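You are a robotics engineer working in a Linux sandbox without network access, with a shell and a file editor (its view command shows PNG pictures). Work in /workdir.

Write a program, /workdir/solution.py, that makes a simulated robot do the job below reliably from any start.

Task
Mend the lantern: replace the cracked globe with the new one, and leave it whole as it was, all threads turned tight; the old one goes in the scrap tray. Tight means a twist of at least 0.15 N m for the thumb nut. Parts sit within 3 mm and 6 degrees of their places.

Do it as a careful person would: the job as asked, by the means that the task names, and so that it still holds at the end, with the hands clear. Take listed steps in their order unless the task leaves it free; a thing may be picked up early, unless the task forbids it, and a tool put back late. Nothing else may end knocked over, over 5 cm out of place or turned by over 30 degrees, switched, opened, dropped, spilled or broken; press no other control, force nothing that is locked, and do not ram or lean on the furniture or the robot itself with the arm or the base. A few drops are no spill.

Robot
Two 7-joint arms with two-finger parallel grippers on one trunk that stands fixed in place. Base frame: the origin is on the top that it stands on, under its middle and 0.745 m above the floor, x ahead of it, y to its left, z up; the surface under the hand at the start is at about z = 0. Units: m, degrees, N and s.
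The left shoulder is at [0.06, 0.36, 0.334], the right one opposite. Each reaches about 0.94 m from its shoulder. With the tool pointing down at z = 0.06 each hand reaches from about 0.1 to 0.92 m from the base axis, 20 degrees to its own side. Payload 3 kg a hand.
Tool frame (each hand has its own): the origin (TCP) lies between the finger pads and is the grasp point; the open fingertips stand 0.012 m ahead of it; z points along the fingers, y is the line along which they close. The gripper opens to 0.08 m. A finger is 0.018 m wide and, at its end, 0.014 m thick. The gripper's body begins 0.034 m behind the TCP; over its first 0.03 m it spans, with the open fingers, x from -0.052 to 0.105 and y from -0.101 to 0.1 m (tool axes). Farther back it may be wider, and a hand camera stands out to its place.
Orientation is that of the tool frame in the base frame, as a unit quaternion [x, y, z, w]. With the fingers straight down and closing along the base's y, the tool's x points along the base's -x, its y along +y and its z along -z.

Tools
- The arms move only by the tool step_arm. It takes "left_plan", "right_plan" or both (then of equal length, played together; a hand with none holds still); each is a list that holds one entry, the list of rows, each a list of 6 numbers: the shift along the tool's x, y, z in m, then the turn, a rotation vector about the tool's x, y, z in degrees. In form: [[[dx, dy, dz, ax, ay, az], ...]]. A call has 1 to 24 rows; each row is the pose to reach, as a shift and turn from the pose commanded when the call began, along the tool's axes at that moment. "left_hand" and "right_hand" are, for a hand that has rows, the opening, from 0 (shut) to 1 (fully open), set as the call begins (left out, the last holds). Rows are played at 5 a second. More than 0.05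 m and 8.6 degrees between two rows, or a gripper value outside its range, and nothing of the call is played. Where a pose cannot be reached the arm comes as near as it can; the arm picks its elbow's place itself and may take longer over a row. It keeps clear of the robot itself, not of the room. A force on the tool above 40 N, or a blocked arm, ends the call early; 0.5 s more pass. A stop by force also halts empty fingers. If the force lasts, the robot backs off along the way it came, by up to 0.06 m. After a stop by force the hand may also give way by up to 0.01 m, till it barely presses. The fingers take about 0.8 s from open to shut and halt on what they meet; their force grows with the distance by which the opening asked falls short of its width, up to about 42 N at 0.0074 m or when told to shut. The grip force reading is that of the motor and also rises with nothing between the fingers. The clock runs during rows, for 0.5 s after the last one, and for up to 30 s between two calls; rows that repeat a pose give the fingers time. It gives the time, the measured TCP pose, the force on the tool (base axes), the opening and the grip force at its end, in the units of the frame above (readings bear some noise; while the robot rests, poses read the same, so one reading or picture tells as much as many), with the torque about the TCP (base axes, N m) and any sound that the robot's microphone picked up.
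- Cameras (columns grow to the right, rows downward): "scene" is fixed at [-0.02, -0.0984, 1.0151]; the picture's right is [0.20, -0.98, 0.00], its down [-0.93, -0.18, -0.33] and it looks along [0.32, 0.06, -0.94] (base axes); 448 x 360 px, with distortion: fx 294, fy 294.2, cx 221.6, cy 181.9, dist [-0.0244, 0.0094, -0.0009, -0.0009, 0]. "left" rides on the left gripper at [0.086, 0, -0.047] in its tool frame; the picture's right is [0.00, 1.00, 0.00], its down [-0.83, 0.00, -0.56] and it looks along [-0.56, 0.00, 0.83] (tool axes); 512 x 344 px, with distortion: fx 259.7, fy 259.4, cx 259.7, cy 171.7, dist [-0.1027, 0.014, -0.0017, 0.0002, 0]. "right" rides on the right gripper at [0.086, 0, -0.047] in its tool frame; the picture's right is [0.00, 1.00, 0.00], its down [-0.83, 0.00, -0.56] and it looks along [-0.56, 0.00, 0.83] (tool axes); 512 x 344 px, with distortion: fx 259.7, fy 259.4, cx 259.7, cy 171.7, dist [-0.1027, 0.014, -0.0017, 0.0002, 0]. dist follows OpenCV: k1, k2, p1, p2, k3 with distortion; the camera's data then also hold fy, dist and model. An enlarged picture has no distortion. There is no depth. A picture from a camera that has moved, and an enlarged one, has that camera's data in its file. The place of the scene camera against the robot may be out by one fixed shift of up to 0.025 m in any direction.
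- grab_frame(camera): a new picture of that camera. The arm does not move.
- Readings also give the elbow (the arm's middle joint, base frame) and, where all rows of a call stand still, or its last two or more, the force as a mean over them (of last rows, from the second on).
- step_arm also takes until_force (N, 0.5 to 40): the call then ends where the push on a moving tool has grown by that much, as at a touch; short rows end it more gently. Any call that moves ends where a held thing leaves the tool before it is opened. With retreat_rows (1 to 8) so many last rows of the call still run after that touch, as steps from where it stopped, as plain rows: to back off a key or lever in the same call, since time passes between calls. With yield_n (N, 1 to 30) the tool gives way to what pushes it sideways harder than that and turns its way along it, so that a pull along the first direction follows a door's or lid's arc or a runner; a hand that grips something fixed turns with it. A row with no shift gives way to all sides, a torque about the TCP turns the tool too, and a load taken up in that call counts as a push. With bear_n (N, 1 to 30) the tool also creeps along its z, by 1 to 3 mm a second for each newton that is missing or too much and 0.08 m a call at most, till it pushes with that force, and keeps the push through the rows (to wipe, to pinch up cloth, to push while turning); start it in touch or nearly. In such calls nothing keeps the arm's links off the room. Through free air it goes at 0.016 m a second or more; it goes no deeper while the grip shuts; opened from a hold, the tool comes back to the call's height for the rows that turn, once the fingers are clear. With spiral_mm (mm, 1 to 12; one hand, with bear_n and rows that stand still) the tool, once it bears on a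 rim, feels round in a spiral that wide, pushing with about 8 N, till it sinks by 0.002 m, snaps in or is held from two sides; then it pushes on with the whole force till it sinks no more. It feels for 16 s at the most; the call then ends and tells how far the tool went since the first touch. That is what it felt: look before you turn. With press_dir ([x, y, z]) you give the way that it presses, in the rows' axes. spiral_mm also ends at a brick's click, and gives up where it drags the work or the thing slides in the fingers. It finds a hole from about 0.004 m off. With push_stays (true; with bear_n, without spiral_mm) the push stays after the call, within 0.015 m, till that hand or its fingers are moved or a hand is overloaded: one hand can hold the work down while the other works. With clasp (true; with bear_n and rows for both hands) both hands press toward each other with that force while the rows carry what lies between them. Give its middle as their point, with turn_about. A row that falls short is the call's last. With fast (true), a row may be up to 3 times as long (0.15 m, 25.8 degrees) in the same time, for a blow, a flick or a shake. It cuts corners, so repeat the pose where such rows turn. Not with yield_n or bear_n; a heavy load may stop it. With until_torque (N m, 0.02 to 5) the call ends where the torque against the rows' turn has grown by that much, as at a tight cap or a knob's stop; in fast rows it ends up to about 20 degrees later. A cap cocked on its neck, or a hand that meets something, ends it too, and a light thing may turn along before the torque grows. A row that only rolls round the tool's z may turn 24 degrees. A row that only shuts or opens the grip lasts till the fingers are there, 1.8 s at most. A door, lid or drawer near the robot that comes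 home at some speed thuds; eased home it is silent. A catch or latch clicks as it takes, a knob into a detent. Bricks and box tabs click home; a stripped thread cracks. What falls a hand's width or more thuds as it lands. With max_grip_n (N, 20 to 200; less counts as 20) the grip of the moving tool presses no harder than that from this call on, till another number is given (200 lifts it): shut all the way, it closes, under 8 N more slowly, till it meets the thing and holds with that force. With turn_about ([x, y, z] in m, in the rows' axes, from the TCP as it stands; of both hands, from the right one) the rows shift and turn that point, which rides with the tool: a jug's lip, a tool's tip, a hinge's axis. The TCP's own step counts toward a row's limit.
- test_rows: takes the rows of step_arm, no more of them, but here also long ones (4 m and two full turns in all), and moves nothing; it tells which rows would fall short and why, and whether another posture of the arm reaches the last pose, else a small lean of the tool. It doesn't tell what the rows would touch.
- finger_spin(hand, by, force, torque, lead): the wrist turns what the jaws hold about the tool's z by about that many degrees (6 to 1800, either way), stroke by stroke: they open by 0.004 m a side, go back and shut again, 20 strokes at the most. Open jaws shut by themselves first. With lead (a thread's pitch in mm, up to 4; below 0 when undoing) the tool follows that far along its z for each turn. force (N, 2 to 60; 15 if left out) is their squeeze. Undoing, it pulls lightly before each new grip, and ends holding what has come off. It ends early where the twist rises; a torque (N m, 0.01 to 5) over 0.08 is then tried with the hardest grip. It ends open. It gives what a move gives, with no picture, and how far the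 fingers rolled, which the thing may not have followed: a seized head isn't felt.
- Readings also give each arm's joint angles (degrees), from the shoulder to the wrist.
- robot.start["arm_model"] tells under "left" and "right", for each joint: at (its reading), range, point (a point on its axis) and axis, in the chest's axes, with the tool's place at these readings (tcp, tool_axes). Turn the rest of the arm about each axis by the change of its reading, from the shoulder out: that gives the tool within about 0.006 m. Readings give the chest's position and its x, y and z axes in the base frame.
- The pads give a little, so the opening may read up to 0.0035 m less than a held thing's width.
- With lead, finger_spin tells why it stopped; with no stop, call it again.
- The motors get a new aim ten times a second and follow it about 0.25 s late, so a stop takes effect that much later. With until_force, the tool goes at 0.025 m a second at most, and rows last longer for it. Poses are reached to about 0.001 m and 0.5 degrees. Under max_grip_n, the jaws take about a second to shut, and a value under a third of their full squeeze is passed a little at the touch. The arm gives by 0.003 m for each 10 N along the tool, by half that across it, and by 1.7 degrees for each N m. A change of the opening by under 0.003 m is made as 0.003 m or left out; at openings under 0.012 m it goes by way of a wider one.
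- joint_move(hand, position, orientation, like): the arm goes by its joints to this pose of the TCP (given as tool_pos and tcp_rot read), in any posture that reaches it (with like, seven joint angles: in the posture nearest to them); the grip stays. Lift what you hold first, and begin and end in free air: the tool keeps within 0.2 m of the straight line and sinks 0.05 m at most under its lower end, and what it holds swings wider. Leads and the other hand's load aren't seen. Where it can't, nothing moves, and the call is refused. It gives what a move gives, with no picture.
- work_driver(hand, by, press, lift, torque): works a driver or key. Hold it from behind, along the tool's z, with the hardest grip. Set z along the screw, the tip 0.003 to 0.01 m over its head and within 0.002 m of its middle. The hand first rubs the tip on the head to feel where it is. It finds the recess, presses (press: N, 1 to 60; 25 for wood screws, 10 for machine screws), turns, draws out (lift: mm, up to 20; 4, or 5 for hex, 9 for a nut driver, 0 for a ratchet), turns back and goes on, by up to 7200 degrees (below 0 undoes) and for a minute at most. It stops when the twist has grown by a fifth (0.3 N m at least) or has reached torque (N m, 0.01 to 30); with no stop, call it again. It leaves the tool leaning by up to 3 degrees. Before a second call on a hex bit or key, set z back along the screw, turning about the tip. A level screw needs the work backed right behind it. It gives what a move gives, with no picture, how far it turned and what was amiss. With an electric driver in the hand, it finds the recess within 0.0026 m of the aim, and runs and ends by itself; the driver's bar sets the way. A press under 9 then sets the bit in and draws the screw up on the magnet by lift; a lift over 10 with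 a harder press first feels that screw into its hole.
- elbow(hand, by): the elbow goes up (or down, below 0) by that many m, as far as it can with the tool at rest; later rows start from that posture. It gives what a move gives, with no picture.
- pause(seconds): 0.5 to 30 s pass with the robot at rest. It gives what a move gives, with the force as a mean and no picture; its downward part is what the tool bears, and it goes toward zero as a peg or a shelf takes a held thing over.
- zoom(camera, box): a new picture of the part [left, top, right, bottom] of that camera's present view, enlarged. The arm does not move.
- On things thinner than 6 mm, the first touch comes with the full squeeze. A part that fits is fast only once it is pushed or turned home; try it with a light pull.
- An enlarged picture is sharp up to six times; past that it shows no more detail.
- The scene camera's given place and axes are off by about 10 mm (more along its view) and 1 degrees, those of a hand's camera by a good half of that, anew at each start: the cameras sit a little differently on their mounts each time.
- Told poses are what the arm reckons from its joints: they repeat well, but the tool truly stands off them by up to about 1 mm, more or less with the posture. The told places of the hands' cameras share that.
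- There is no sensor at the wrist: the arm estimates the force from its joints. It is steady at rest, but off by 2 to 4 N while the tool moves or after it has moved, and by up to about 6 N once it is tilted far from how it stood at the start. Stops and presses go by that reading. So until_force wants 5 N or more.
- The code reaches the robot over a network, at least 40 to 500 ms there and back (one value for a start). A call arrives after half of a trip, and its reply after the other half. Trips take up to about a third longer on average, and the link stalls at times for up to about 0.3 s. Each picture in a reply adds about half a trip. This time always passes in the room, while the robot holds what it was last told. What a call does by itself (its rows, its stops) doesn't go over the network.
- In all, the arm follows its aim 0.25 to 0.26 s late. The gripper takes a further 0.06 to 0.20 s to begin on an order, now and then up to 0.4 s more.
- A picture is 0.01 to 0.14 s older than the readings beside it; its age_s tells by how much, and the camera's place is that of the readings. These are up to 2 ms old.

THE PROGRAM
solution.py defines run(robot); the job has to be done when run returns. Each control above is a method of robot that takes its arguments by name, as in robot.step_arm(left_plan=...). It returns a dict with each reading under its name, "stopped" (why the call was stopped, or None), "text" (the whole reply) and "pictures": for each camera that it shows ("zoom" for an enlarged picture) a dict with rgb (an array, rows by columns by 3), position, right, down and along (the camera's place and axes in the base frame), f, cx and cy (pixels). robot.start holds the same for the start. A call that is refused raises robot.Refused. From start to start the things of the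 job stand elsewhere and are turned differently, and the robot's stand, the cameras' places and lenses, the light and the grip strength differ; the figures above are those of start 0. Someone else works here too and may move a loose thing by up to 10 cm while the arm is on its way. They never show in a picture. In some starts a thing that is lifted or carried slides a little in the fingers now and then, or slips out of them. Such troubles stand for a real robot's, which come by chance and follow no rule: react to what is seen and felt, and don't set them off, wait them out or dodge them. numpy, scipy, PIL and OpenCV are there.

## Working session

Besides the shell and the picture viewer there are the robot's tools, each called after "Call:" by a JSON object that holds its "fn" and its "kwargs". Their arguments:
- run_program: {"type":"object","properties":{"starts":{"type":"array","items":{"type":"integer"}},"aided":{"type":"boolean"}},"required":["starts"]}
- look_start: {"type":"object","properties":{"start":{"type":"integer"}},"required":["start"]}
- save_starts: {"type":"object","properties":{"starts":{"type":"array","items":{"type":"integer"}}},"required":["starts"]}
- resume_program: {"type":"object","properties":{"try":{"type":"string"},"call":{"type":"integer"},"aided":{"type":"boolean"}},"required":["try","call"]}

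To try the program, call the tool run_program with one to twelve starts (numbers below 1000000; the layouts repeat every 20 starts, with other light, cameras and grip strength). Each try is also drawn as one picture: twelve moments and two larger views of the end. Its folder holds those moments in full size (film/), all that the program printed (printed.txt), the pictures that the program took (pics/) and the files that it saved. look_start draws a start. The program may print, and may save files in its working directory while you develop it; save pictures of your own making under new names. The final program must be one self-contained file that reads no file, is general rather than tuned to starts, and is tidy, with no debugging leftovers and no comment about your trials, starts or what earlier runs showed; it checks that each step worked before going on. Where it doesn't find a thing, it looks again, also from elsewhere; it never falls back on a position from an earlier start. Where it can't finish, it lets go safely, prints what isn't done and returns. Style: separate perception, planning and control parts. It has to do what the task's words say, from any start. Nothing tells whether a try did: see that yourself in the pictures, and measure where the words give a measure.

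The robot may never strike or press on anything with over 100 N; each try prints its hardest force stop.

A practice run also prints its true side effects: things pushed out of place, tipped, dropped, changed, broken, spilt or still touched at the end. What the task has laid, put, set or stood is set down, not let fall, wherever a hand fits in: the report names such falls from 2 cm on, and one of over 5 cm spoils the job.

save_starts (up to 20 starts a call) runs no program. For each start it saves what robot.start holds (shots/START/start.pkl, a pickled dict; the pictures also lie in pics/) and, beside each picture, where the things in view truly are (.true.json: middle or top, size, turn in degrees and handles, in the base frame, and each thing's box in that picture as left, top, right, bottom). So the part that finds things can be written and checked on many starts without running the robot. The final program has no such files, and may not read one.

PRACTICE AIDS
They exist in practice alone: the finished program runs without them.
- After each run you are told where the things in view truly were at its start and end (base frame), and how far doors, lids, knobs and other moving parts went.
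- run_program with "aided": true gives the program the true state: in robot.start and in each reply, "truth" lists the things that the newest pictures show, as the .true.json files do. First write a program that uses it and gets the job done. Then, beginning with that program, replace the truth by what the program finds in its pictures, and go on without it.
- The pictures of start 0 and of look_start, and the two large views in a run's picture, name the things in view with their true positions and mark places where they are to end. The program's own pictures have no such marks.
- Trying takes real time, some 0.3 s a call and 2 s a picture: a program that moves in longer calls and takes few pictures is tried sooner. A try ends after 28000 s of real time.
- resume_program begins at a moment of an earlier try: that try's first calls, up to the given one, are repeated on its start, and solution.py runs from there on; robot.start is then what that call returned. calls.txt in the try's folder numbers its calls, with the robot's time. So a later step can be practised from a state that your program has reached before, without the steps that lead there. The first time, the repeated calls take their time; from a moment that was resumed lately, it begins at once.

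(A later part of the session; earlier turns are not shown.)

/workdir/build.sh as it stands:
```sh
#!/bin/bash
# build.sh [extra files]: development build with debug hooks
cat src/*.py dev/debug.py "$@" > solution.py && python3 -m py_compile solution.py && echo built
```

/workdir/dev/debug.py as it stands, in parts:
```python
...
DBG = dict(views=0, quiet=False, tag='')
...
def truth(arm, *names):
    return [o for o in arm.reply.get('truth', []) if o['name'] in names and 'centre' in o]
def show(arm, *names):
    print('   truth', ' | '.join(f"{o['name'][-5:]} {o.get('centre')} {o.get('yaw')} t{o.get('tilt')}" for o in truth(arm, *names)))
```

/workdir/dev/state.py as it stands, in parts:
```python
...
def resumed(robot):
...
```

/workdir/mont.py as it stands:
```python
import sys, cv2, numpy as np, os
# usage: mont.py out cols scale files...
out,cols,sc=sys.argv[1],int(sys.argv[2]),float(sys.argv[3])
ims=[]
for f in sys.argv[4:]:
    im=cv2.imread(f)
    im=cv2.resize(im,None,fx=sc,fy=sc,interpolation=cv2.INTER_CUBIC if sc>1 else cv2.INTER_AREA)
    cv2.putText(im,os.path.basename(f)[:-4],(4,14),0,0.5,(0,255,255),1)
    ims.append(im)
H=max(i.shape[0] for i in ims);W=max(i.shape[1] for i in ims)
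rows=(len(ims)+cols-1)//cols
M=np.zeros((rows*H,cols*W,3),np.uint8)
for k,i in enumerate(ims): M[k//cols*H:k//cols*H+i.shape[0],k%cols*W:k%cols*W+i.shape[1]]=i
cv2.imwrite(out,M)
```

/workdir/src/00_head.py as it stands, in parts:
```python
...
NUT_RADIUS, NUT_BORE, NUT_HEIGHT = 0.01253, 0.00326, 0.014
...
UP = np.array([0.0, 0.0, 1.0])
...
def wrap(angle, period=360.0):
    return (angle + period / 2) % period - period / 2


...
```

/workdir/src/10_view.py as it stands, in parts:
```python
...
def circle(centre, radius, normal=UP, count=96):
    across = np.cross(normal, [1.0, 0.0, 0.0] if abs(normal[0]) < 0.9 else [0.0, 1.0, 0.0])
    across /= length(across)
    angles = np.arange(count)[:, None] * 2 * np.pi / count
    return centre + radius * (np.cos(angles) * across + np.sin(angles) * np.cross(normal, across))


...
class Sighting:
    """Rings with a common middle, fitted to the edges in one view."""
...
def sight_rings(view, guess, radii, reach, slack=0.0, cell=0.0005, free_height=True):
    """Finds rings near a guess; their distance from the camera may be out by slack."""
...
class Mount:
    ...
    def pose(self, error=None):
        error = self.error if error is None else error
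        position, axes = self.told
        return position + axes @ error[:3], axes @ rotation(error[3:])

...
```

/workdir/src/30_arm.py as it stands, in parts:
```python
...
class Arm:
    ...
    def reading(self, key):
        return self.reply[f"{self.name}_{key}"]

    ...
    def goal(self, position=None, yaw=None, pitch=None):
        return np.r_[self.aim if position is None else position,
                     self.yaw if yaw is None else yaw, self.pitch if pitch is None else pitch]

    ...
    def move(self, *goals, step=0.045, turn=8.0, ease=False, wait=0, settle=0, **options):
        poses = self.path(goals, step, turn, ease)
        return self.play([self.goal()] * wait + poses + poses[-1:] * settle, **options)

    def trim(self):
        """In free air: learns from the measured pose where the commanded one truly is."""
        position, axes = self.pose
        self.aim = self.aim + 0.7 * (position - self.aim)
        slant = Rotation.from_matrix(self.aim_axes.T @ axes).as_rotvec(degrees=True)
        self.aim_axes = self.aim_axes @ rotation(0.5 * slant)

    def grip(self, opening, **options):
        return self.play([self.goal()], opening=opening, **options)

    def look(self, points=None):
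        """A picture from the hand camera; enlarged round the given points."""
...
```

Call:
{"fn": "resume_program", "kwargs": {"try": "009_start9", "call": 175, "aided": true}}

```text
start 9: the program ran to its end; ended at 402 s after 87 calls; force stops 0; side effects: lantern hood is still touched; picture: runs/010_start9/film.png
truly, at the start (base frame, m): lantern base middle [0.373, -0.001, 0.071], turned -92.0 degrees; new globe middle [0.255, 0.252, 0.042], turned -175.0 degrees; lantern hood middle [0.373, -0.001, 0.143], turned -92.0 degrees; thumb nut middle [0.375, 0.047, 0.139], turned -92.0 degrees; thumb nut middle [0.371, -0.049, 0.139], turned -92.0 degrees; cracked globe middle [0.373, -0.001, 0.09], turned -92.0 degrees; scrap tray top [0.301, -0.254, 0.004], turned -95.0 degrees; leaflet middle [0.575, 0.03, 0.133], turned -90.0 degrees
truly, at the end (base frame, m): lantern base middle [0.371, -0.015, 0.071], turned -96.0 degrees; new globe middle [0.255, 0.252, 0.042], turned -175.0 degrees; lantern hood middle [0.371, -0.014, 0.143], turned -96.0 degrees; thumb nut middle [0.376, 0.033, 0.139], turned -96.0 degrees; thumb nut middle [0.366, -0.062, 0.14], turned 94.0 degrees; cracked globe middle [0.371, -0.013, 0.09], turned -96.0 degrees; scrap tray top [0.301, -0.254, 0.004], turned -95.0 degrees; leaflet middle [0.575, 0.03, 0.133], turned -90.0 degrees; scrap tray middle [0.301, -0.254, 0.015], turned -95.0 degrees; parts tray middle [0.296, 0.298, 0.008], turned -83.0 degrees; small tier middle [0.33, -0.47, 0.013], turned -93.0 degrees
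.1501] tool [-0.08  0.68  6.05] F [-0.9  1.2  0.7] Tz 0.01
   truth  base [0.373, -0.01, 0.071] -91.0 t0 | b nut [0.374, 0.038, 0.139] -91.0 t0 | b nut [0.372, -0.058, 0.143] -1.0 t0
open7 sup 0.93 world [ 0.372  -0.0572  0.1502] tool [ 0.19 -0.28  5.43] F [-1.8  0.9  1.3] Tz -0.01
open8 sup 0.94 world [ 0.3717 -0.0574  0.1499] tool [0.02 0.36 5.32] F [-0.9  0.2  0.6] Tz -0.11
open9 sup 0.92 world [ 0.3719 -0.0576  0.1497] tool [ 0.1  -0.13  5.72] F [-0.4  0.4  1.3] Tz -0.19
   truth  base [0.373, -0.011, 0.071] -92.0 t0 | b nut [0.374, 0.037, 0.139] -92.0 t0 | b nut [0.371, -0.059, 0.143] 107.0 t0
open10 sup 0.91 world [ 0.3711 -0.0582  0.1493] tool [-0.16  0.67  5.4 ] F [-1.8  0.5  0. ] Tz -0.13
open11 sup 0.92 world [ 0.3711 -0.0583  0.1493] tool [ 0.54 -0.53  5.37] F [-1.9  1.1  1.1] Tz -0.1
open12 sup 0.93 world [ 0.3703 -0.059   0.1491] tool [0.45 1.26 5.57] F [-1.   0.5  0.9] Tz -0.08
   truth  base [0.372, -0.012, 0.071] -93.0 t0 | b nut [0.375, 0.036, 0.139] -93.0 t0 | b nut [0.37, -0.06, 0.142] -146.0 t0
open13 sup 0.93 world [ 0.3701 -0.059   0.1487] tool [-0.31  0.32  6.24] F [-1.   0.7  0.5] Tz -0.14
open14 sup 0.93 world [ 0.3704 -0.0593  0.1487] tool [-0.23 -0.04  4.92] F [-1.5  0.7  0.4] Tz 0.02
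open15 sup 0.91 world [ 0.3703 -0.0593  0.1484] tool [-0.06  0.61  5.69] F [-1.2  1.2  0.9] Tz -0.14
   truth  base [0.373, -0.012, 0.071] -93.0 t0 | b nut [0.375, 0.036, 0.139] -93.0 t0 | b nut [0.37, -0.06, 0.141] -37.0 t0
open16 sup 0.94 world [ 0.3699 -0.0597  0.1481] tool [0.17 0.33 5.21] F [-0.7  0.2  2. ] Tz -0.06
open17 sup 0.93 world [ 0.369  -0.0603  0.1478] tool [0.21 1.57 5.73] F [-1.   0.9  0.7] Tz -0.26
open18 sup 0.93 world [ 0.3685 -0.0609  0.1476] tool [-0.33  0.12  5.24] F [-1.2  0.2  0.4] Tz -0.05
   truth  base [0.372, -0.014, 0.071] -94.0 t0 | b nut [0.376, 0.034, 0.139] -94.0 t0 | b nut [0.369, -0.061, 0.141] 70.0 t0
open19 sup 0.93 world [ 0.3683 -0.0608  0.1474] tool [ 0.18 -0.71  6.01] F [-0.9 -0.7  1.4] Tz 0.01
open20 sup 0.91 world [ 0.3681 -0.0613  0.1472] tool [0.43 0.83 5.72] F [-1.3  0.5 -0.2] Tz -0.06
open21 sup 0.91 world [ 0.3684 -0.0616  0.1468] tool [-0.7   0.07  5.32] F [ 0.6 -1.   0.3] Tz -0.2
   truth  base [0.372, -0.014, 0.071] -95.0 t0 | b nut [0.377, 0.033, 0.139] -95.0 t0 | b nut [0.368, -0.062, 0.14] 179.0 t0
open22 sup 0.92 world [ 0.368  -0.0615  0.1467] tool [-0.79  0.36  5.73] F [ 1.9 -3.1  0.2] Tz -0.11
open23 sup 0.08 world [ 0.3682 -0.0622  0.147 ] tool [0.42 0.54 5.77] F [ 1.6 -3.5  2.1] Tz -0.26
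```

```bash
cd /workdir; cat runs/010_start9/printed.txt | head -40; ls runs/010_start9 runs/010_start9/pics | head -60; tail -12 runs/010_start9/calls.txt
```

```text
held sup 0.83 world [ 0.374  -0.0554  0.1756] tool [0.64 0.03 4.17] F [-1.4  0.1  1.1] Tz -0.02
down 0.155 [ 0.3738 -0.0554  0.1547] [-1.2  0.2  0.7]
down 0.1535 [ 0.3738 -0.0556  0.1536] [-0.1  0.  -0.1]
down 0.152 [ 0.3737 -0.0558  0.1519] [-1.3 -2.7  0.1]
down 0.151 [ 0.3737 -0.0558  0.1519] [-1.2 -4.5  3.1]
turned [ 0.3742 -0.0556  0.1519] [ 1.6 -4.9  3.8]
   truth  base [0.373, -0.008, 0.071] -90.0 t0 | b nut [0.373, 0.04, 0.139] -90.0 t0 | b nut [0.373, -0.056, 0.145] -145.0 t0
held sup 0.82 world [ 0.3737 -0.0552  0.1517] tool [0.28 0.08 4.37] F [ 0.5 -4.5  4. ] Tz -0.05
open0 sup 0.94 world [ 0.3732 -0.0559  0.1517] tool [0.11 1.22 6.  ] F [-1.4  0.6  0.9] Tz -0.08
  ~[278.0] r [ 0.3733 -0.0564  0.1564] yaw 46 err [ 0.1 -0.5 -0.6] F [-0.8, 0.4, -0.1] Tz -0.19 gap 0.0238 gf 43.6 q7 -15.7 {'stopped': 'stopped in row 7 (right hand): the torque grew by the amount asked; the commanded pose is now the measured one', 'stopped in row 7 (right hand)': 'the torque grew by the amount asked; the commanded pose is now the measured one'}
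   truth  base [0.373, -0.009, 0.071] -90.0 t0 | b nut [0.373, 0.039, 0.139] -90.0 t0 | b nut [0.373, -0.057, 0.145] 144.0 t0
open1 sup 0.94 world [ 0.373  -0.0563  0.1514] tool [-0.14  0.01  5.75] F [-1.3 -0.4  0.5] Tz -0.11
open2 sup 0.92 world [ 0.373  -0.0563  0.1512] tool [-0.27  0.31  5.37] F [-1.9  0.8  0.5] Tz -0.13
open3 sup 0.93 world [ 0.3731 -0.0563  0.1508] tool [ 0.42 -0.07  5.1 ] F [-1.3  0.4  0.8] Tz -0.24
   truth  base [0.373, -0.009, 0.071] -91.0 t0 | b nut [0.373, 0.039, 0.139] -91.0 t0 | b nut [0.372, -0.057, 0.144] -109.0 t0
open4 sup 0.93 world [ 0.3721 -0.0566  0.1507] tool [0.14 1.12 5.93] F [-0.5 -0.8 -0.1] Tz -0.07
open5 sup 0.91 world [ 0.3715 -0.057   0.1505] tool [0.11 0.28 5.18] F [-1.2 -0.6  0.2] Tz -0.12
open6 sup 0.93 world [ 0.3715 -0.0572  0.1501] tool [-0.08  0.68  6.05] F [-0.9  1.2  0.7] Tz 0.01
   truth  base [0.373, -0.01, 0.071] -91.0 t0 | b nut [0.374, 0.038, 0.139] -91.0 t0 | b nut [0.372, -0.058, 0.143] -1.0 t0
open7 sup 0.93 world [ 0.372  -0.0572  0.1502] tool [ 0.19 -0.28  5.43] F [-1.8  0.9  1.3] Tz -0.01
open8 sup 0.94 world [ 0.3717 -0.0574  0.1499] tool [0.02 0.36 5.32] F [-0.9  0.2  0.6] Tz -0.11
open9 sup 0.92 world [ 0.3719 -0.0576  0.1497] tool [ 0.1  -0.13  5.72] F [-0.4  0.4  1.3] Tz -0.19
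   truth  base [0.373, -0.011, 0.071] -92.0 t0 | b nut [0.374, 0.037, 0.139] -92.0 t0 | b nut [0.371, -0.059, 0.143] 107.0 t0
open10 sup 0.91 world [ 0.3711 -0.0582  0.1493] tool [-0.16  0.67  5.4 ] F [-1.8  0.5  0. ] Tz -0.13
open11 sup 0.92 world [ 0.3711 -0.0583  0.1493] tool [ 0.54 -0.53  5.37] F [-1.9  1.1  1.1] Tz -0.1
open12 sup 0.93 world [ 0.3703 -0.059   0.1491] tool [0.45 1.26 5.57] F [-1.   0.5  0.9] Tz -0.08
   truth  base [0.372, -0.012, 0.071] -93.0 t0 | b nut [0.375, 0.036, 0.139] -93.0 t0 | b nut [0.37, -0.06, 0.142] -146.0 t0
open13 sup 0.93 world [ 0.3701 -0.059   0.1487] tool [-0.31  0.32  6.24] F [-1.   0.7  0.5] Tz -0.14
open14 sup 0.93 world [ 0.3704 -0.0593  0.1487] tool [-0.23 -0.04  4.92] F [-1.5  0.7  0.4] Tz 0.02
open15 sup 0.91 world [ 0.3703 -0.0593  0.1484] tool [-0.06  0.61  5.69] F [-1.2  1.2  0.9] Tz -0.14
   truth  base [0.373, -0.012, 0.071] -93.0 t0 | b nut [0.375, 0.036, 0.139] -93.0 t0 | b nut [0.37, -0.06, 0.141] -37.0 t0
open16 sup 0.94 world [ 0.3699 -0.0597  0.1481] tool [0.17 0.33 5.21] F [-0.7  0.2  2. ] Tz -0.06
open17 sup 0.93 world [ 0.369  -0.0603  0.1478] tool [0.21 1.57 5.73] F [-1.   0.9  0.7] Tz -0.26
open18 sup 0.93 world [ 0.3685 -0.0609  0.1476] tool [-0.33  0.12  5.24] F [-1.2  0.2  0.4] Tz -0.05
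   truth  base [0.372, -0.014, 0.071] -94.0 t0 | b nut [0.376, 0.034, 0.139] -94.0 t0 | b nut [0.369, -0.061, 0.141] 70.0 t0
open19 sup 0.93 world [ 0.3683 -0.0608  0.1474] tool [ 0.18 -0.71  6.01] F [-0.9 -0.7  1.4] Tz 0.01
open20 sup 0.91 world [ 0.3681 -0.0613  0.1472] tool [0.43 0.83 5.72] F [-1.3  0.5 -0.2] Tz -0.06
open21 sup 0.91 world [ 0.3684 -0.0616  0.1468] tool [-0.7   0.07  5.32] F [ 0.6 -1.   0.3] Tz -0.2
   truth  base [0.372, -0.014, 0.071] -95.0 t0 | b nut [0.377, 0.033, 0.139] -95.0 t0 | b nut [0.368, -0.062, 0.14] 179.0 t0
open22 sup 0.92 world [ 0.368  -0.0615  0.1467] tool [-0.79  0.36  5.73] F [ 1.9 -3.1  0.2] Tz -0.11
runs/010_start9:
calls.txt
film
film.png
pics
printed.txt
solution.py
views.pkl

runs/010_start9/pics:
211_zoom.json
211_zoom.png
212_zoom.json
212_zoom.png
219_zoom.json
219_zoom.png
222_zoom.json
222_zoom.png
226_zoom.json
226_zoom.png
229_zoom.json
229_zoom.png
233_zoom.json
233_zoom.png
236_zoom.json
236_zoom.png
241_zoom.json
241_zoom.png
244_zoom.json
244_zoom.png
247_zoom.json
247_zoom.png
250_zoom.json
250_zoom.png
254_zoom.json
254_zoom.png
257_zoom.json
257_zoom.png
260_zoom.json
260_zoom.png
264_zoom.json
264_zoom.png
268_zoom.json
268_zoom.png
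271_zoom.json
271_zoom.png
274_zoom.json
274_zoom.png
278_zoom.json
278_zoom.png
281_zoom.json
281_zoom.png
285_zoom.json
285_zoom.png
289_zoom.json
289_zoom.png
292_zoom.json
292_zoom.png
296_zoom.json
296_zoom.png
251 384.0 s zoom
252 385.3 s step_arm
253 387.7 s step_arm
254 390.1 s step_arm
255 390.4 s zoom
256 392.7 s step_arm
257 395.1 s step_arm
258 395.4 s zoom
259 396.7 s step_arm
260 399.3 s step_arm
261 401.9 s step_arm
262 402.2 s zoom
```

View /workdir/runs/010_start9/film.png

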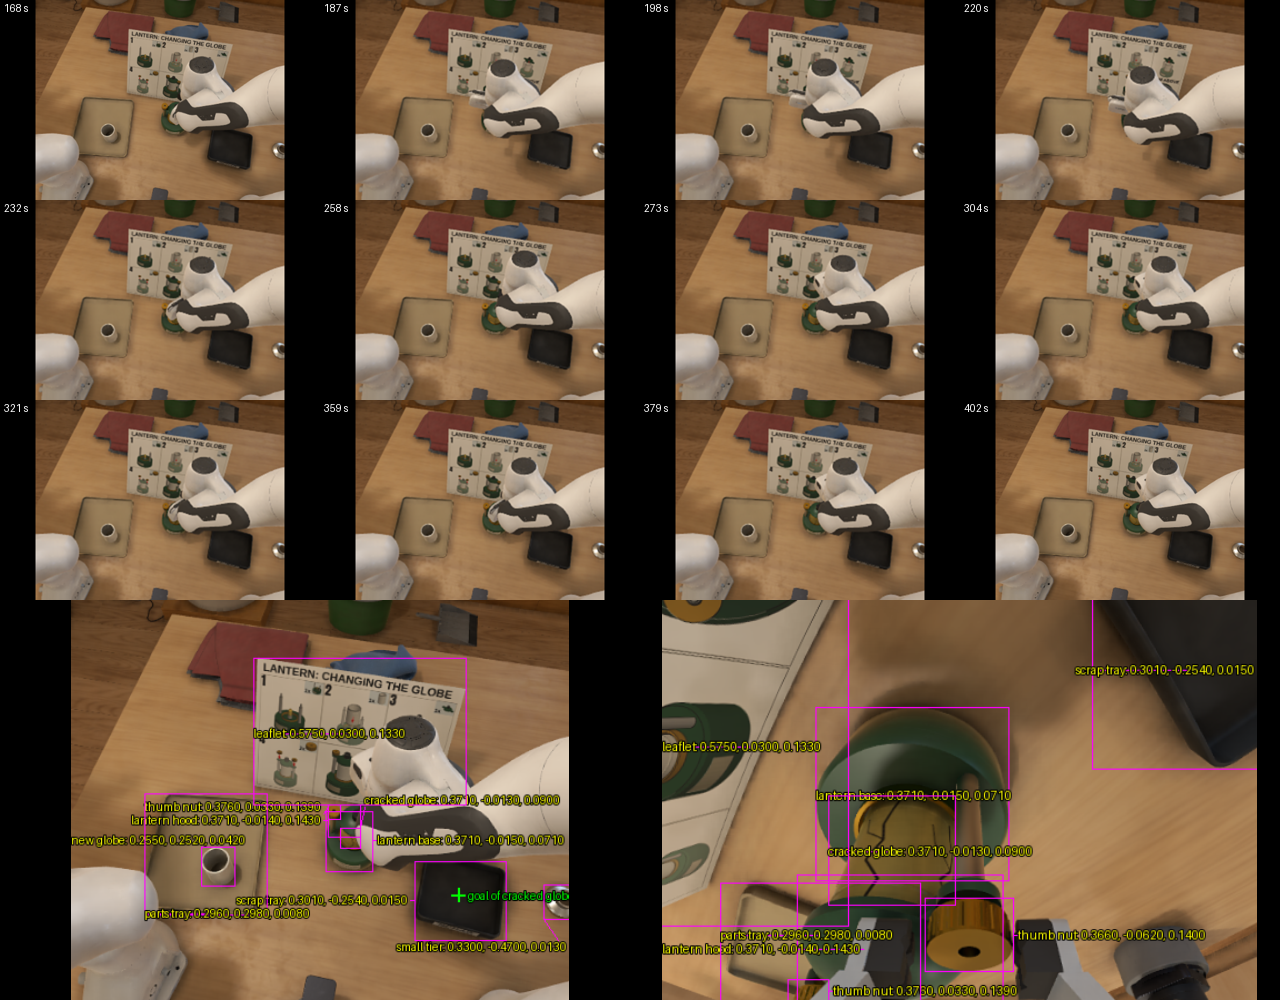

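```bash
cd /workdir
cat > dev/e5.py <<'E'

def run(robot):
    arms=resumed(robot); a=arms['right']
    DBG['quiet']=True
    assert a.gap>0.028
    yn=84; H=0.0045; A=28
    def see(tag,c,spans=(9,4,1.5)):
        DBG['tag']=tag
        v=a.look(circle(c,0.017)); s=Sighting(v,c,(NUT_RADIUS,NUT_BORE),spans=spans)
        p,R=a.pose
        print(tag,'sup %.2f'%s.support,'world',s.centre,'tool',np.round(R.T@(s.centre-p)*1000,2),'F',a.force,'Tz',a.reading('ft_torque')[2])
        return s
    c=np.array([0.3668,-0.0625,0.1465])
    a.move(a.goal(c+UP*H,yn+A),turn=12,settle=2); a.trim()
    for k in range(7):
        DBG['tag']='open'
        v=a.look(circle(c,0.022)); s=sight_rings(v,c,(NUT_RADIUS,NUT_BORE),0.005); c=s.centre; print('open',s.support,c)
        a.aim=a.pose[0]; a.move(a.goal(c+UP*H),settle=1)
        a.grip(0); T=[]; y0=truth(a,'lantern base')[0]['yaw']
        for d in range(14):
            a.move(a.goal(a.aim-UP*0.001*4/360,a.yaw-4))
            b=truth(a,'lantern base')[0]; n=min(truth(a,'thumb nut'),key=lambda o:o['centre'][1])
            T.append((round(a.yaw),a.reading('ft_torque')[2],b['yaw'],wrap(n['yaw']-b['yaw'])))
            if abs(b['yaw']-y0)>7: break
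        print(T, a.force, a.reply['clock'])
        if abs(b['yaw']-y0)>7: break
        a.move(a.goal(c+UP*H,yn+A),turn=23,wait=2,settle=1,opening=0.031); a.trim()
    r=robot.pause(seconds=1); print(r['text'])
    a.grip(0.031); show(a,'thumb nut','lantern base'); print(a.reply['text'])
    a.move(a.goal(a.aim+UP*0.08)); a.look()
E
./build.sh dev/state.py dev/e5.py
```

```text
built
```

Call:
{"fn": "resume_program", "kwargs": {"try": "010_start9", "call": 261, "aided": true}}

```text
start 9: the program ran to its end; ended at 472 s after 66 calls; force stops 0; side effects: none; picture: runs/011_start9/film.png
truly, at the start (base frame, m): lantern base middle [0.373, -0.001, 0.071], turned -92.0 degrees; new globe middle [0.255, 0.252, 0.042], turned -175.0 degrees; lantern hood middle [0.373, -0.001, 0.143], turned -92.0 degrees; thumb nut middle [0.375, 0.047, 0.139], turned -92.0 degrees; thumb nut middle [0.371, -0.049, 0.139], turned -92.0 degrees; cracked globe middle [0.373, -0.001, 0.09], turned -92.0 degrees; scrap tray top [0.301, -0.254, 0.004], turned -95.0 degrees; leaflet middle [0.575, 0.03, 0.133], turned -90.0 degrees
truly, at the end (base frame, m): lantern base middle [0.379, -0.014, 0.071], turned -106.0 degrees; new globe middle [0.255, 0.252, 0.042], turned -175.0 degrees; lantern hood middle [0.379, -0.014, 0.143], turned -106.0 degrees; thumb nut middle [0.392, 0.032, 0.139], turned -106.0 degrees; thumb nut middle [0.366, -0.06, 0.139], turned -92.0 degrees; cracked globe middle [0.379, -0.013, 0.09], turned -107.0 degrees; scrap tray top [0.301, -0.254, 0.004], turned -95.0 degrees; leaflet middle [0.575, 0.03, 0.133], turned -90.0 degrees; scrap tray middle [0.301, -0.254, 0.015], turned -95.0 degrees; parts tray middle [0.296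, 0.298, 0.008], turned -83.0 degrees
.15, -96.0, 86.0), (60, -0.04, -96.0, 82.0), (56, -0.14, -96.0, 78.0)] [-0.2  0.4  0.6] 439.1
open 0.9802631578947368 [ 0.3664 -0.0626  0.1462]
[(108, -0.07, -96.0, 73.0), (104, -0.17, -96.0, 69.0), (100, -0.14, -96.0, 65.0), (96, -0.15, -96.0, 61.0), (92, -0.21, -96.0, 57.0), (88, -0.04, -96.0, 53.0), (84, 0.06, -96.0, 49.0), (80, -0.1, -97.0, 46.0), (76, -0.16, -97.0, 42.0), (72, -0.2, -97.0, 38.0), (68, -0.19, -97.0, 34.0), (64, -0.23, -97.0, 30.0), (60, 0.06, -97.0, 25.0), (56, 0.14, -97.0, 22.0)] [-1.9  0.5  0.9] 458.3
open 0.9802631578947368 [ 0.3658 -0.063   0.1459]
[(108, -0.09, -97.0, 17.0), (104, 0.17, -98.0, 15.0), (100, -0.07, -102.0, 15.0), (96, 0.05, -106.0, 14.0)] [-3.6  4.3 -0.2] 467.2
clock: 469.0
left_tool_pos: [0.3396, 0.6189, 0.4502]
left_tcp_rot: [-0.344, 0.939, 0.0, 0.002]
left_ft_force: [-0.4, -1.1, 1.8]
left_mean force: [-0.5, -1.16, 1.81]
left_ft_torque: [0.16, 0.12, -0.02]
left_finger_gap: 0.08
left_grasp_force: 0.0
left_joint angles: [-14.6, -35.5, -21.7, 132.5, -12.6, 81.0, 9.7]
left_elbow: [-0.0652, 0.359, 0.6358]
right_tool_pos: [0.3647, -0.0626, 0.1505]
right_tcp_rot: [0.744, -0.668, -0.002, -0.004]
right_ft_force: [-4.1, 4.1, -0.1]
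right_mean force: [-3.89, 4.11, -0.1]
right_ft_torque: [0.08, -0.05, 0.05]
right_finger_gap: 0.0237
right_grasp_force: 44.3
right_joint angles: [22.9, -1.1, 21.5, 151.8, 1.4, 28.8, -52.9]
right_elbow: [0.113, -0.3048, 0.6519]
chest position: [-0.0, -0.0002, 0.334]
chest axes: [[1.0, 0.0, 0.0], [0.0, 1.0, 0.0], [0.0, 0.0, 1.0]]
   truth  base [0.379, -0.014, 0.071] -106.0 t0 | b nut [0.392, 0.032, 0.139] -106.0 t0 | b nut [0.366, -0.06, 0.139] -92.0 t0
clock: 470.1
left_tool_pos: [0.3396, 0.6189, 0.4502]
left_tcp_rot: [-0.344, 0.939, 0.0, 0.002]
left_ft_force: [-0.5, -1.2, 1.8]
left_mean force: [-0.5, -1.15, 1.82]
left_ft_torque: [0.16, 0.1, -0.01]
left_finger_gap: 0.08
left_grasp_force: 0.0
left_joint angles: [-14.6, -35.5, -21.7, 132.5, -12.6, 81.0, 9.7]
left_elbow: [-0.0652, 0.359, 0.6358]
right_tool_pos: [0.3661, -0.0631, 0.1502]
right_tcp_rot: [0.741, -0.672, -0.002, -0.004]
right_ft_force: [-1.3, 1.1, 0.0]
right_mean force: [-2.22, 1.98, 0.11]
right_ft_torque: [0.02, -0.07, -0.26]
right_finger_gap: 0.0307
right_grasp_force: 0.0
right_joint angles: [22.8, -1.1, 21.4, 151.7, 1.3, 28.8, -52.5]
right_elbow: [0.114, -0.305, 0.6511]
right joints allow a turn about the tool's z of: [170.0, -150.0]
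chest position: [-0.0, -0.0002, 0.334]
chest axes: [[1.0, 0.0, 0.0], [0.0, 1.0, 0.0], [0.0, 0.0, 1.0]]
```

```bash
cd /workdir; head -12 runs/011_start9/printed.txt | cut -c1-420; ls runs/011_start9/pics; grep -n "step_arm" runs/011_start9/calls.txt | tail -8
```

```text
open 0.9868421052631579 [ 0.3669 -0.0621  0.1465]
[(108, -0.32, -96.0, -174.0), (104, -0.14, -96.0, -178.0), (100, -0.21, -96.0, 178.0), (96, -0.19, -96.0, 174.0), (92, -0.3, -96.0, 170.0), (88, -0.24, -96.0, 166.0), (84, -0.22, -96.0, 163.0), (80, -0.16, -96.0, 158.0), (76, -0.15, -96.0, 155.0), (72, -0.11, -96.0, 150.0), (68, -0.16, -96.0, 146.0), (64, -0.2, -96.0, 142.0), (60, -0.25, -96.0, 138.0), (56, -0.17, -96.0, 134.0)] [-1.3  0.7  0.6] 420.2
open 0.9736842105263158 [ 0.3664 -0.0621  0.1462]
[(108, -0.16, -96.0, 130.0), (104, -0.26, -96.0, 126.0), (100, -0.2, -96.0, 122.0), (96, -0.24, -96.0, 118.0), (92, -0.19, -96.0, 114.0), (88, -0.13, -96.0, 110.0), (84, -0.19, -96.0, 106.0), (80, -0.23, -96.0, 102.0), (76, -0.13, -96.0, 98.0), (72, -0.14, -96.0, 94.0), (68, -0.26, -96.0, 90.0), (64, -0.15, -96.0, 86.0), (60, -0.04, -96.0, 82.0), (56, -0.14, -96.0, 78.0)] [-0.2  0.4  0.6] 439.1
open 0.9802631578947368 [ 0.3664 -0.0626  0.1462]
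[(108, -0.07, -96.0, 73.0), (104, -0.17, -96.0, 69.0), (100, -0.14, -96.0, 65.0), (96, -0.15, -96.0, 61.0), (92, -0.21, -96.0, 57.0), (88, -0.04, -96.0, 53.0), (84, 0.06, -96.0, 49.0), (80, -0.1, -97.0, 46.0), (76, -0.16, -97.0, 42.0), (72, -0.2, -97.0, 38.0), (68, -0.19, -97.0, 34.0), (64, -0.23, -97.0, 30.0), (60, 0.06, -97.0, 25.0), (56, 0.14, -97.0, 22.0)] [-1.9  0.5  0.9] 458.3
open 0.9802631578947368 [ 0.3658 -0.063   0.1459]
[(108, -0.09, -97.0, 17.0), (104, 0.17, -98.0, 15.0), (100, -0.07, -102.0, 15.0), (96, 0.05, -106.0, 14.0)] [-3.6  4.3 -0.2] 467.2
clock: 469.0
left_tool_pos: [0.3396, 0.6189, 0.4502]
left_tcp_rot: [-0.344, 0.939, 0.0, 0.002]
left_ft_force: [-0.4, -1.1, 1.8]
306_zoom.json
306_zoom.png
325_zoom.json
325_zoom.png
344_zoom.json
344_zoom.png
362_zoom.json
362_zoom.png
373_right.json
373_right.png
318:318 462.0 s step_arm
319:319 463.2 s step_arm
320:320 464.2 s step_arm
321:321 465.1 s step_arm
322:322 466.1 s step_arm
323:323 467.2 s step_arm
325:325 470.1 s step_arm
326:326 471.4 s step_arm
```

```bash
cd /workdir
python3 mont.py my/a.png 5 0.8 $(for i in $(seq 0 19); do ls shots/$i/pics/*scene.png; done); python3 - <<'E'
import json,glob,numpy as np
for s in range(20):
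    T={}
    for f in glob.glob(f'shots/{s}/pics/*.true.json'):
        d=json.load(open(f)); d=d['things'] if isinstance(d,dict) and 'things' in d else d
        for o in d:
            if 'centre' in o: T[o['name']]=o
    def p(n):
        if n not in T: return '   -   '
        c=np.array(T[n]['centre'][:2]); return f"({c[0]:.3f},{c[1]:+.3f}) y{T[n].get('yaw',0):+4.0f} L{np.linalg.norm(c-[.06,.36]):.2f} R{np.linalg.norm(c-[.06,-.36]):.2f}"
    print(s,'lan',p('lantern base'),'| new',p('new globe'),'| scrap',p('scrap tray'),'| leaf',p('leaflet')[:20],'| parts',p('parts tray')[:20])
E
```

```text
0 lan (0.147,-0.097) y-145 L0.47 R0.28 | new (0.246,+0.237) y+124 L0.22 R0.63 | scrap (0.305,-0.300) y-107 L0.70 R0.25 | leaf (0.579,-0.187) y -80 | parts    -   
1 lan (0.145,+0.040) y-111 L0.33 R0.41 | new (0.342,+0.221) y-135 L0.31 R0.65 | scrap    -    | leaf (0.573,+0.054) y -89 | parts (0.307,+0.268) y -86
2 lan (0.382,+0.002) y -80 L0.48 R0.48 | new (0.211,+0.204) y +73 L0.22 R0.58 | scrap (0.328,-0.200) y -75 L0.62 R0.31 | leaf (0.575,+0.030) y -90 | parts    -   
3 lan (0.194,-0.117) y-170 L0.50 R0.28 | new (0.227,+0.069) y-150 L0.34 R0.46 | scrap (0.246,-0.327) y -83 L0.71 R0.19 | leaf (0.575,-0.146) y -98 | parts    -   
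4 lan (0.206,-0.200) y -55 L0.58 R0.22 | new (0.258,+0.100) y +72 L0.33 R0.50 | scrap (0.291,-0.405) y-105 L0.80 R0.24 | leaf (0.537,-0.245) y -83 | parts    -   
5 lan (0.355,-0.013) y -60 L0.48 R0.46 | new (0.343,+0.171) y+151 L0.34 R0.60 | scrap (0.280,-0.227) y -72 L0.63 R0.26 | leaf (0.575,+0.030) y -90 | parts (0.316,+0.253) y -93
6 lan (0.310,-0.005) y -47 L0.44 R0.43 | new (0.225,+0.221) y+135 L0.22 R0.60 | scrap (0.336,-0.206) y -99 L0.63 R0.32 | leaf (0.575,+0.030) y -90 | parts (0.327,+0.242) y -90
7 lan (0.224,+0.066) y-127 L0.34 R0.46 | new (0.239,+0.301) y-155 L0.19 R0.68 | scrap    -    | leaf (0.547,+0.077) y -90 | parts (0.280,+0.316) y -93
8 lan (0.261,+0.012) y-100 L0.40 R0.42 | new (0.247,+0.302) y-169 L0.20 R0.69 | scrap (0.366,-0.218) y -95 L0.65 R0.34 | leaf (0.576,-0.055) y -94 | parts (0.297,+0.299) y -95
9 lan (0.373,-0.001) y -92 L0.48 R0.48 | new (0.255,+0.252) y-175 L0.22 R0.64 | scrap    -    | leaf (0.575,+0.030) y -90 | parts    -   
10 lan (0.224,-0.097) y-108 L0.49 R0.31 | new (0.330,+0.112) y +79 L0.37 R0.54 | scrap (0.273,-0.294) y-103 L0.69 R0.22 | leaf (0.571,-0.094) y -89 | parts    -   
11 lan (0.268,+0.085) y-127 L0.34 R0.49 | new (0.340,+0.258) y+143 L0.30 R0.68 | scrap    -    | leaf (0.575,+0.080) y -90 | parts    -   
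12 lan (0.192,-0.103) y-117 L0.48 R0.29 | new (0.219,+0.186) y+137 L0.24 R0.57 | scrap (0.300,-0.311) y-117 L0.71 R0.24 | leaf (0.538,-0.159) y -88 | parts    -   
13 lan (0.292,-0.058) y -49 L0.48 R0.38 | new (0.278,+0.100) y  -7 L0.34 R0.51 | scrap (0.290,-0.342) y -61 L0.74 R0.23 | leaf (0.543,-0.058) y -90 | parts (0.269,+0.188) y -80
14 lan (0.360,-0.098) y-121 L0.55 R0.40 | new (0.254,+0.124) y-169 L0.31 R0.52 | scrap (0.279,-0.300) y -75 L0.70 R0.23 | leaf (0.567,-0.044) y -90 | parts (0.263,+0.157) y-101
15 lan (0.334,-0.014) y-111 L0.46 R0.44 | new (0.257,+0.240) y+121 L0.23 R0.63 | scrap    -    | leaf (0.575,-0.020) y -90 | parts    -   
16 lan (0.254,-0.038) y-133 L0.44 R0.38 | new (0.272,+0.168) y +31 L0.29 R0.57 | scrap    -    | leaf (0.549,-0.103) y -85 | parts    -   
17 lan (0.255,-0.122) y -88 L0.52 R0.31 | new (0.266,+0.186) y +21 L0.27 R0.58 | scrap (0.274,-0.330) y -90 L0.72 R0.22 | leaf (0.557,-0.036) y -94 | parts (0.288,+0.200) y -92
18 lan (0.313,+0.046) y-123 L0.40 R0.48 | new (0.217,+0.238) y +54 L0.20 R0.62 | scrap (0.327,-0.233) y -54 L0.65 R0.30 | leaf (0.574,+0.077) y -90 | parts (0.311,+0.274) y -87
19 lan (0.235,-0.069) y -80 L0.46 R0.34 | new (0.245,+0.117) y +27 L0.31 R0.51 | scrap (0.310,-0.263) y-103 L0.67 R0.27 | leaf (0.586,-0.136) y -86 | parts    -   
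```

View /workdir/my/a.png

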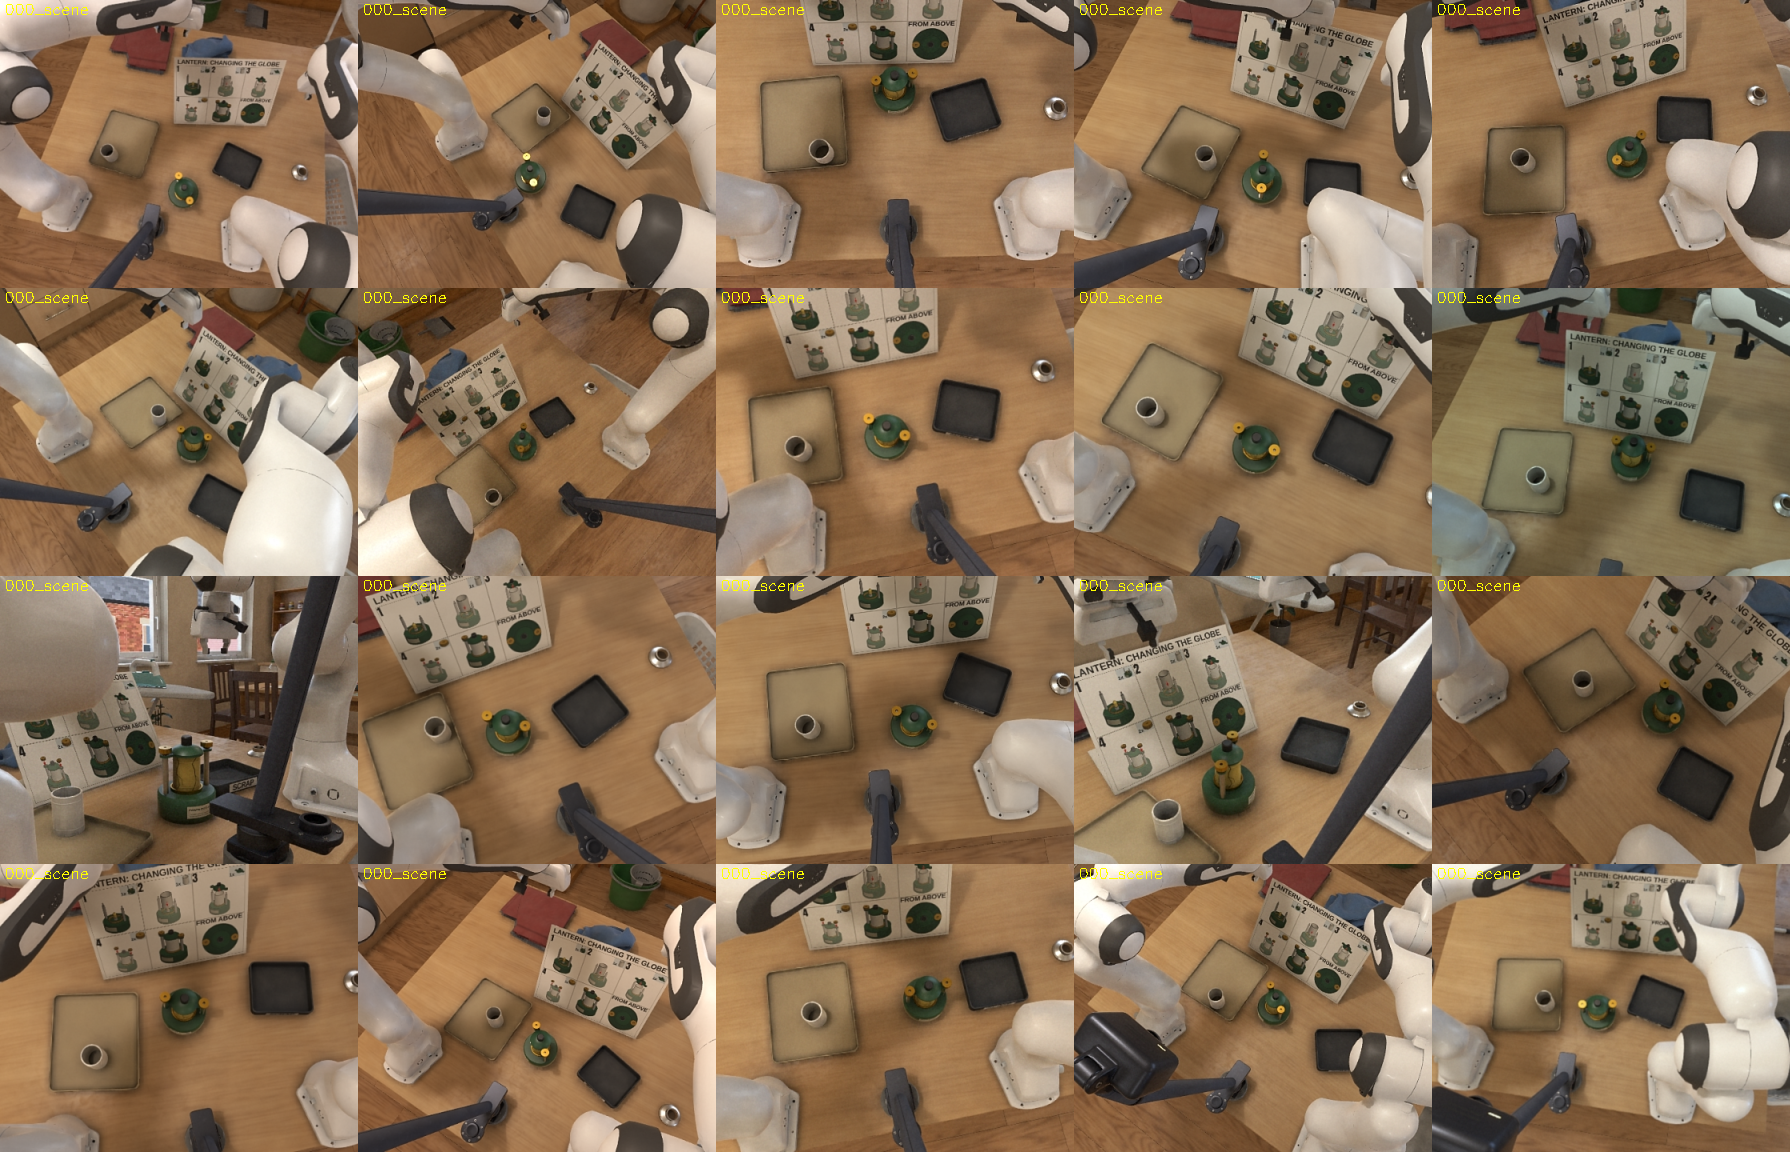

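```bash
cd /workdir; python3 - <<'E'
import pickle,numpy as np
st=pickle.load(open('shots/1/start.pkl','rb'))
print(st.keys())
for k,v in st['arm_model']['left'].items(): print(k,v)
for k,v in st['arm_model']['right'].items(): print(k,v)
d=pickle.load(open('runs/006_start1/cal.pkl','rb'))
for o in d['out']: print(o['tag'],o['hand'],o['pos'],o['q'],np.asarray(o['pic']['rgb']).shape)
from PIL import Image
for i,o in enumerate(d['out']): Image.fromarray(np.asarray(o['pic']['rgb'])).save(f'my/c{i:02d}.png')
E
python3 mont.py my/a.png 3 1 my/c0[0-5].png; grep -l test_rows runs/*/solution.py; grep -h -i "short\|reach" runs/006_start4/printed.txt | head -5 | cut -c1-600
```

```text
dict_keys(['stopped', 'text', 'clock', 'left_tool_pos', 'left_tcp_rot', 'left_ft_force', 'left_ft_torque', 'left_finger_gap', 'left_grasp_force', 'left_joint angles', 'left_elbow', 'right_tool_pos', 'right_tcp_rot', 'right_ft_force', 'right_ft_torque', 'right_finger_gap', 'right_grasp_force', 'right_joint angles', 'right_elbow', 'chest position', 'chest axes', 'pictures', 'arm_model'])
at [7.09, -39.7, -0.65, 145.33, -0.47, 74.27, 6.78]
range [[-164.0, 164.0], [-99.0, 99.0], [-164.0, 164.0], [6.0, 174.0], [-164.0, 164.0], [-33.0, 179.0], [-209.0, 119.0]]
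point [[0.06, 0.36, 0.0], [0.06, 0.36, 0.0], [-0.1403, 0.3849, 0.2432], [-0.0772, 0.378, 0.2959], [0.3122, 0.3328, 0.2718], [0.3122, 0.3328, 0.2718], [0.3998, 0.3226, 0.165]]
axis [[0.0, 0.0, -1.0], [0.1235, 0.9923, 0.0], [0.6338, -0.0789, -0.7695], [0.1149, 0.9934, -0.0072], [-0.9564, 0.1125, 0.2695], [0.1171, 0.9931, 0.0007], [-0.0017, -0.0005, 1.0]]
slides [False, False, False, False, False, False, False]
tcp [0.4, 0.3226, 0.065]
tool_axes [[-1.0, -0.001, -0.0017], [-0.001, 1.0, 0.0005], [0.0017, 0.0005, -1.0]]
at [23.25, 8.89, 5.14, 108.54, -0.85, 62.6, 28.67]
range [[-164.0, 164.0], [-99.0, 99.0], [-164.0, 164.0], [6.0, 174.0], [-164.0, 164.0], [-33.0, 179.0], [-209.0, 119.0]]
point [[0.06, -0.36, 0.0], [0.06, -0.36, 0.0], [0.1049, -0.3407, 0.3122], [0.1765, -0.3019, 0.2995], [0.5094, -0.1209, 0.1961], [0.5094, -0.1209, 0.1961], [0.5865, -0.0785, 0.0891]]
axis [[0.0, 0.0, 1.0], [-0.3947, 0.9188, 0.0], [0.142, 0.061, 0.988], [-0.4744, 0.8802, 0.0138], [0.7785, 0.4268, -0.4602], [-0.4805, 0.877, 0.0007], [-0.0003, 0.0006, -1.0]]
slides [False, False, False, False, False, False, False]
tcp [0.5865, -0.0785, -0.0109]
tool_axes [[-1.0, -0.0007, 0.0003], [-0.0007, 1.0, 0.0006], [-0.0003, 0.0006, -1.0]]
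survey left [0.3301, 0.3305, 0.4506] [7.2, -31.4, -2.3, 129.5, 1.8, 111.6, 5.9] (344, 512, 3)
survey right [0.3401, -0.1002, 0.4501] [26.9, -13.2, 9.4, 113.5, 10.4, 108.4, 16.3] (344, 512, 3)
cal right [0.1354, 0.0788, 0.32] [51.3, -18.9, 27.5, 138.5, 10.0, 58.8, -30.8] (346, 512, 3)
cal right [0.1448, 0.0396, 0.2002] [50.4, -12.6, 28.7, 153.1, 9.7, 38.4, -32.1] (346, 512, 3)
cal right [0.1447, 0.04, 0.2004] [55.8, -12.0, 23.1, 153.2, 7.5, 38.2, -75.5] (346, 512, 3)
cal right [0.1447, 0.0399, 0.1997] [44.4, -13.3, 35.1, 153.1, 12.1, 38.5, 11.2] (346, 512, 3)
cal right [0.1762, 0.0908, 0.2503] [41.2, -9.2, 34.2, 140.4, 6.9, 47.4, 12.3] (346, 512, 3)
near right [0.1615, 0.0847, 0.1498] [43.2, 4.1, 33.4, 145.8, -4.4, 31.0, 39.2] (346, 512, 3)
near right [0.1616, 0.0848, 0.1495] [39.7, 4.3, 36.9, 145.7, -5.2, 31.0, -16.2] (346, 512, 3)
held right [0.1615, 0.0848, 0.1495] [39.7, 4.3, 36.9, 145.7, -5.2, 31.0, -16.1] (346, 512, 3)
runs/003_start9/solution.py
[10.8] move l z 0.3324 err [13.1 32.  12.4] rot [ 1.9  2.4 -7.1] F [1.4, -0.6, -1.8] T [-0.19, -0.01, 0.08] gap 0.0799 gf 0.1 {'left hand out of reach, approached as far as the arm can': 'row 11 (row 11: the arm would meet the other arm; short by 0.037 m and 8.0 degrees)'}
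[14.9] move l z 0.2143 err [ 4.2 37.6 14.3] rot [-0.   3.1 -1.9] F [0.2, -1.0, -2.3] T [-0.01, -0.01, 0.1] gap 0.0799 gf 0.0 {'left hand out of reach, approached as far as the arm can': 'row 6 (row 6: the arm would meet the other arm; short by 0.0 m and 6.0 degrees)'}
[19.9] move l z 0.2501 err [20.3 45.1  0.1] rot [ 3.1  0.1 -2. ] F [1.2, -0.6, -0.5] T [-0.05, -0.08, -0.09] gap 0.0799 gf 0.0 {'left hand out of reach, approached as far as the arm can': 'row 2 (row 2: the arm would meet the other arm; short by 0.022 m and 0.0 degrees)'}
```

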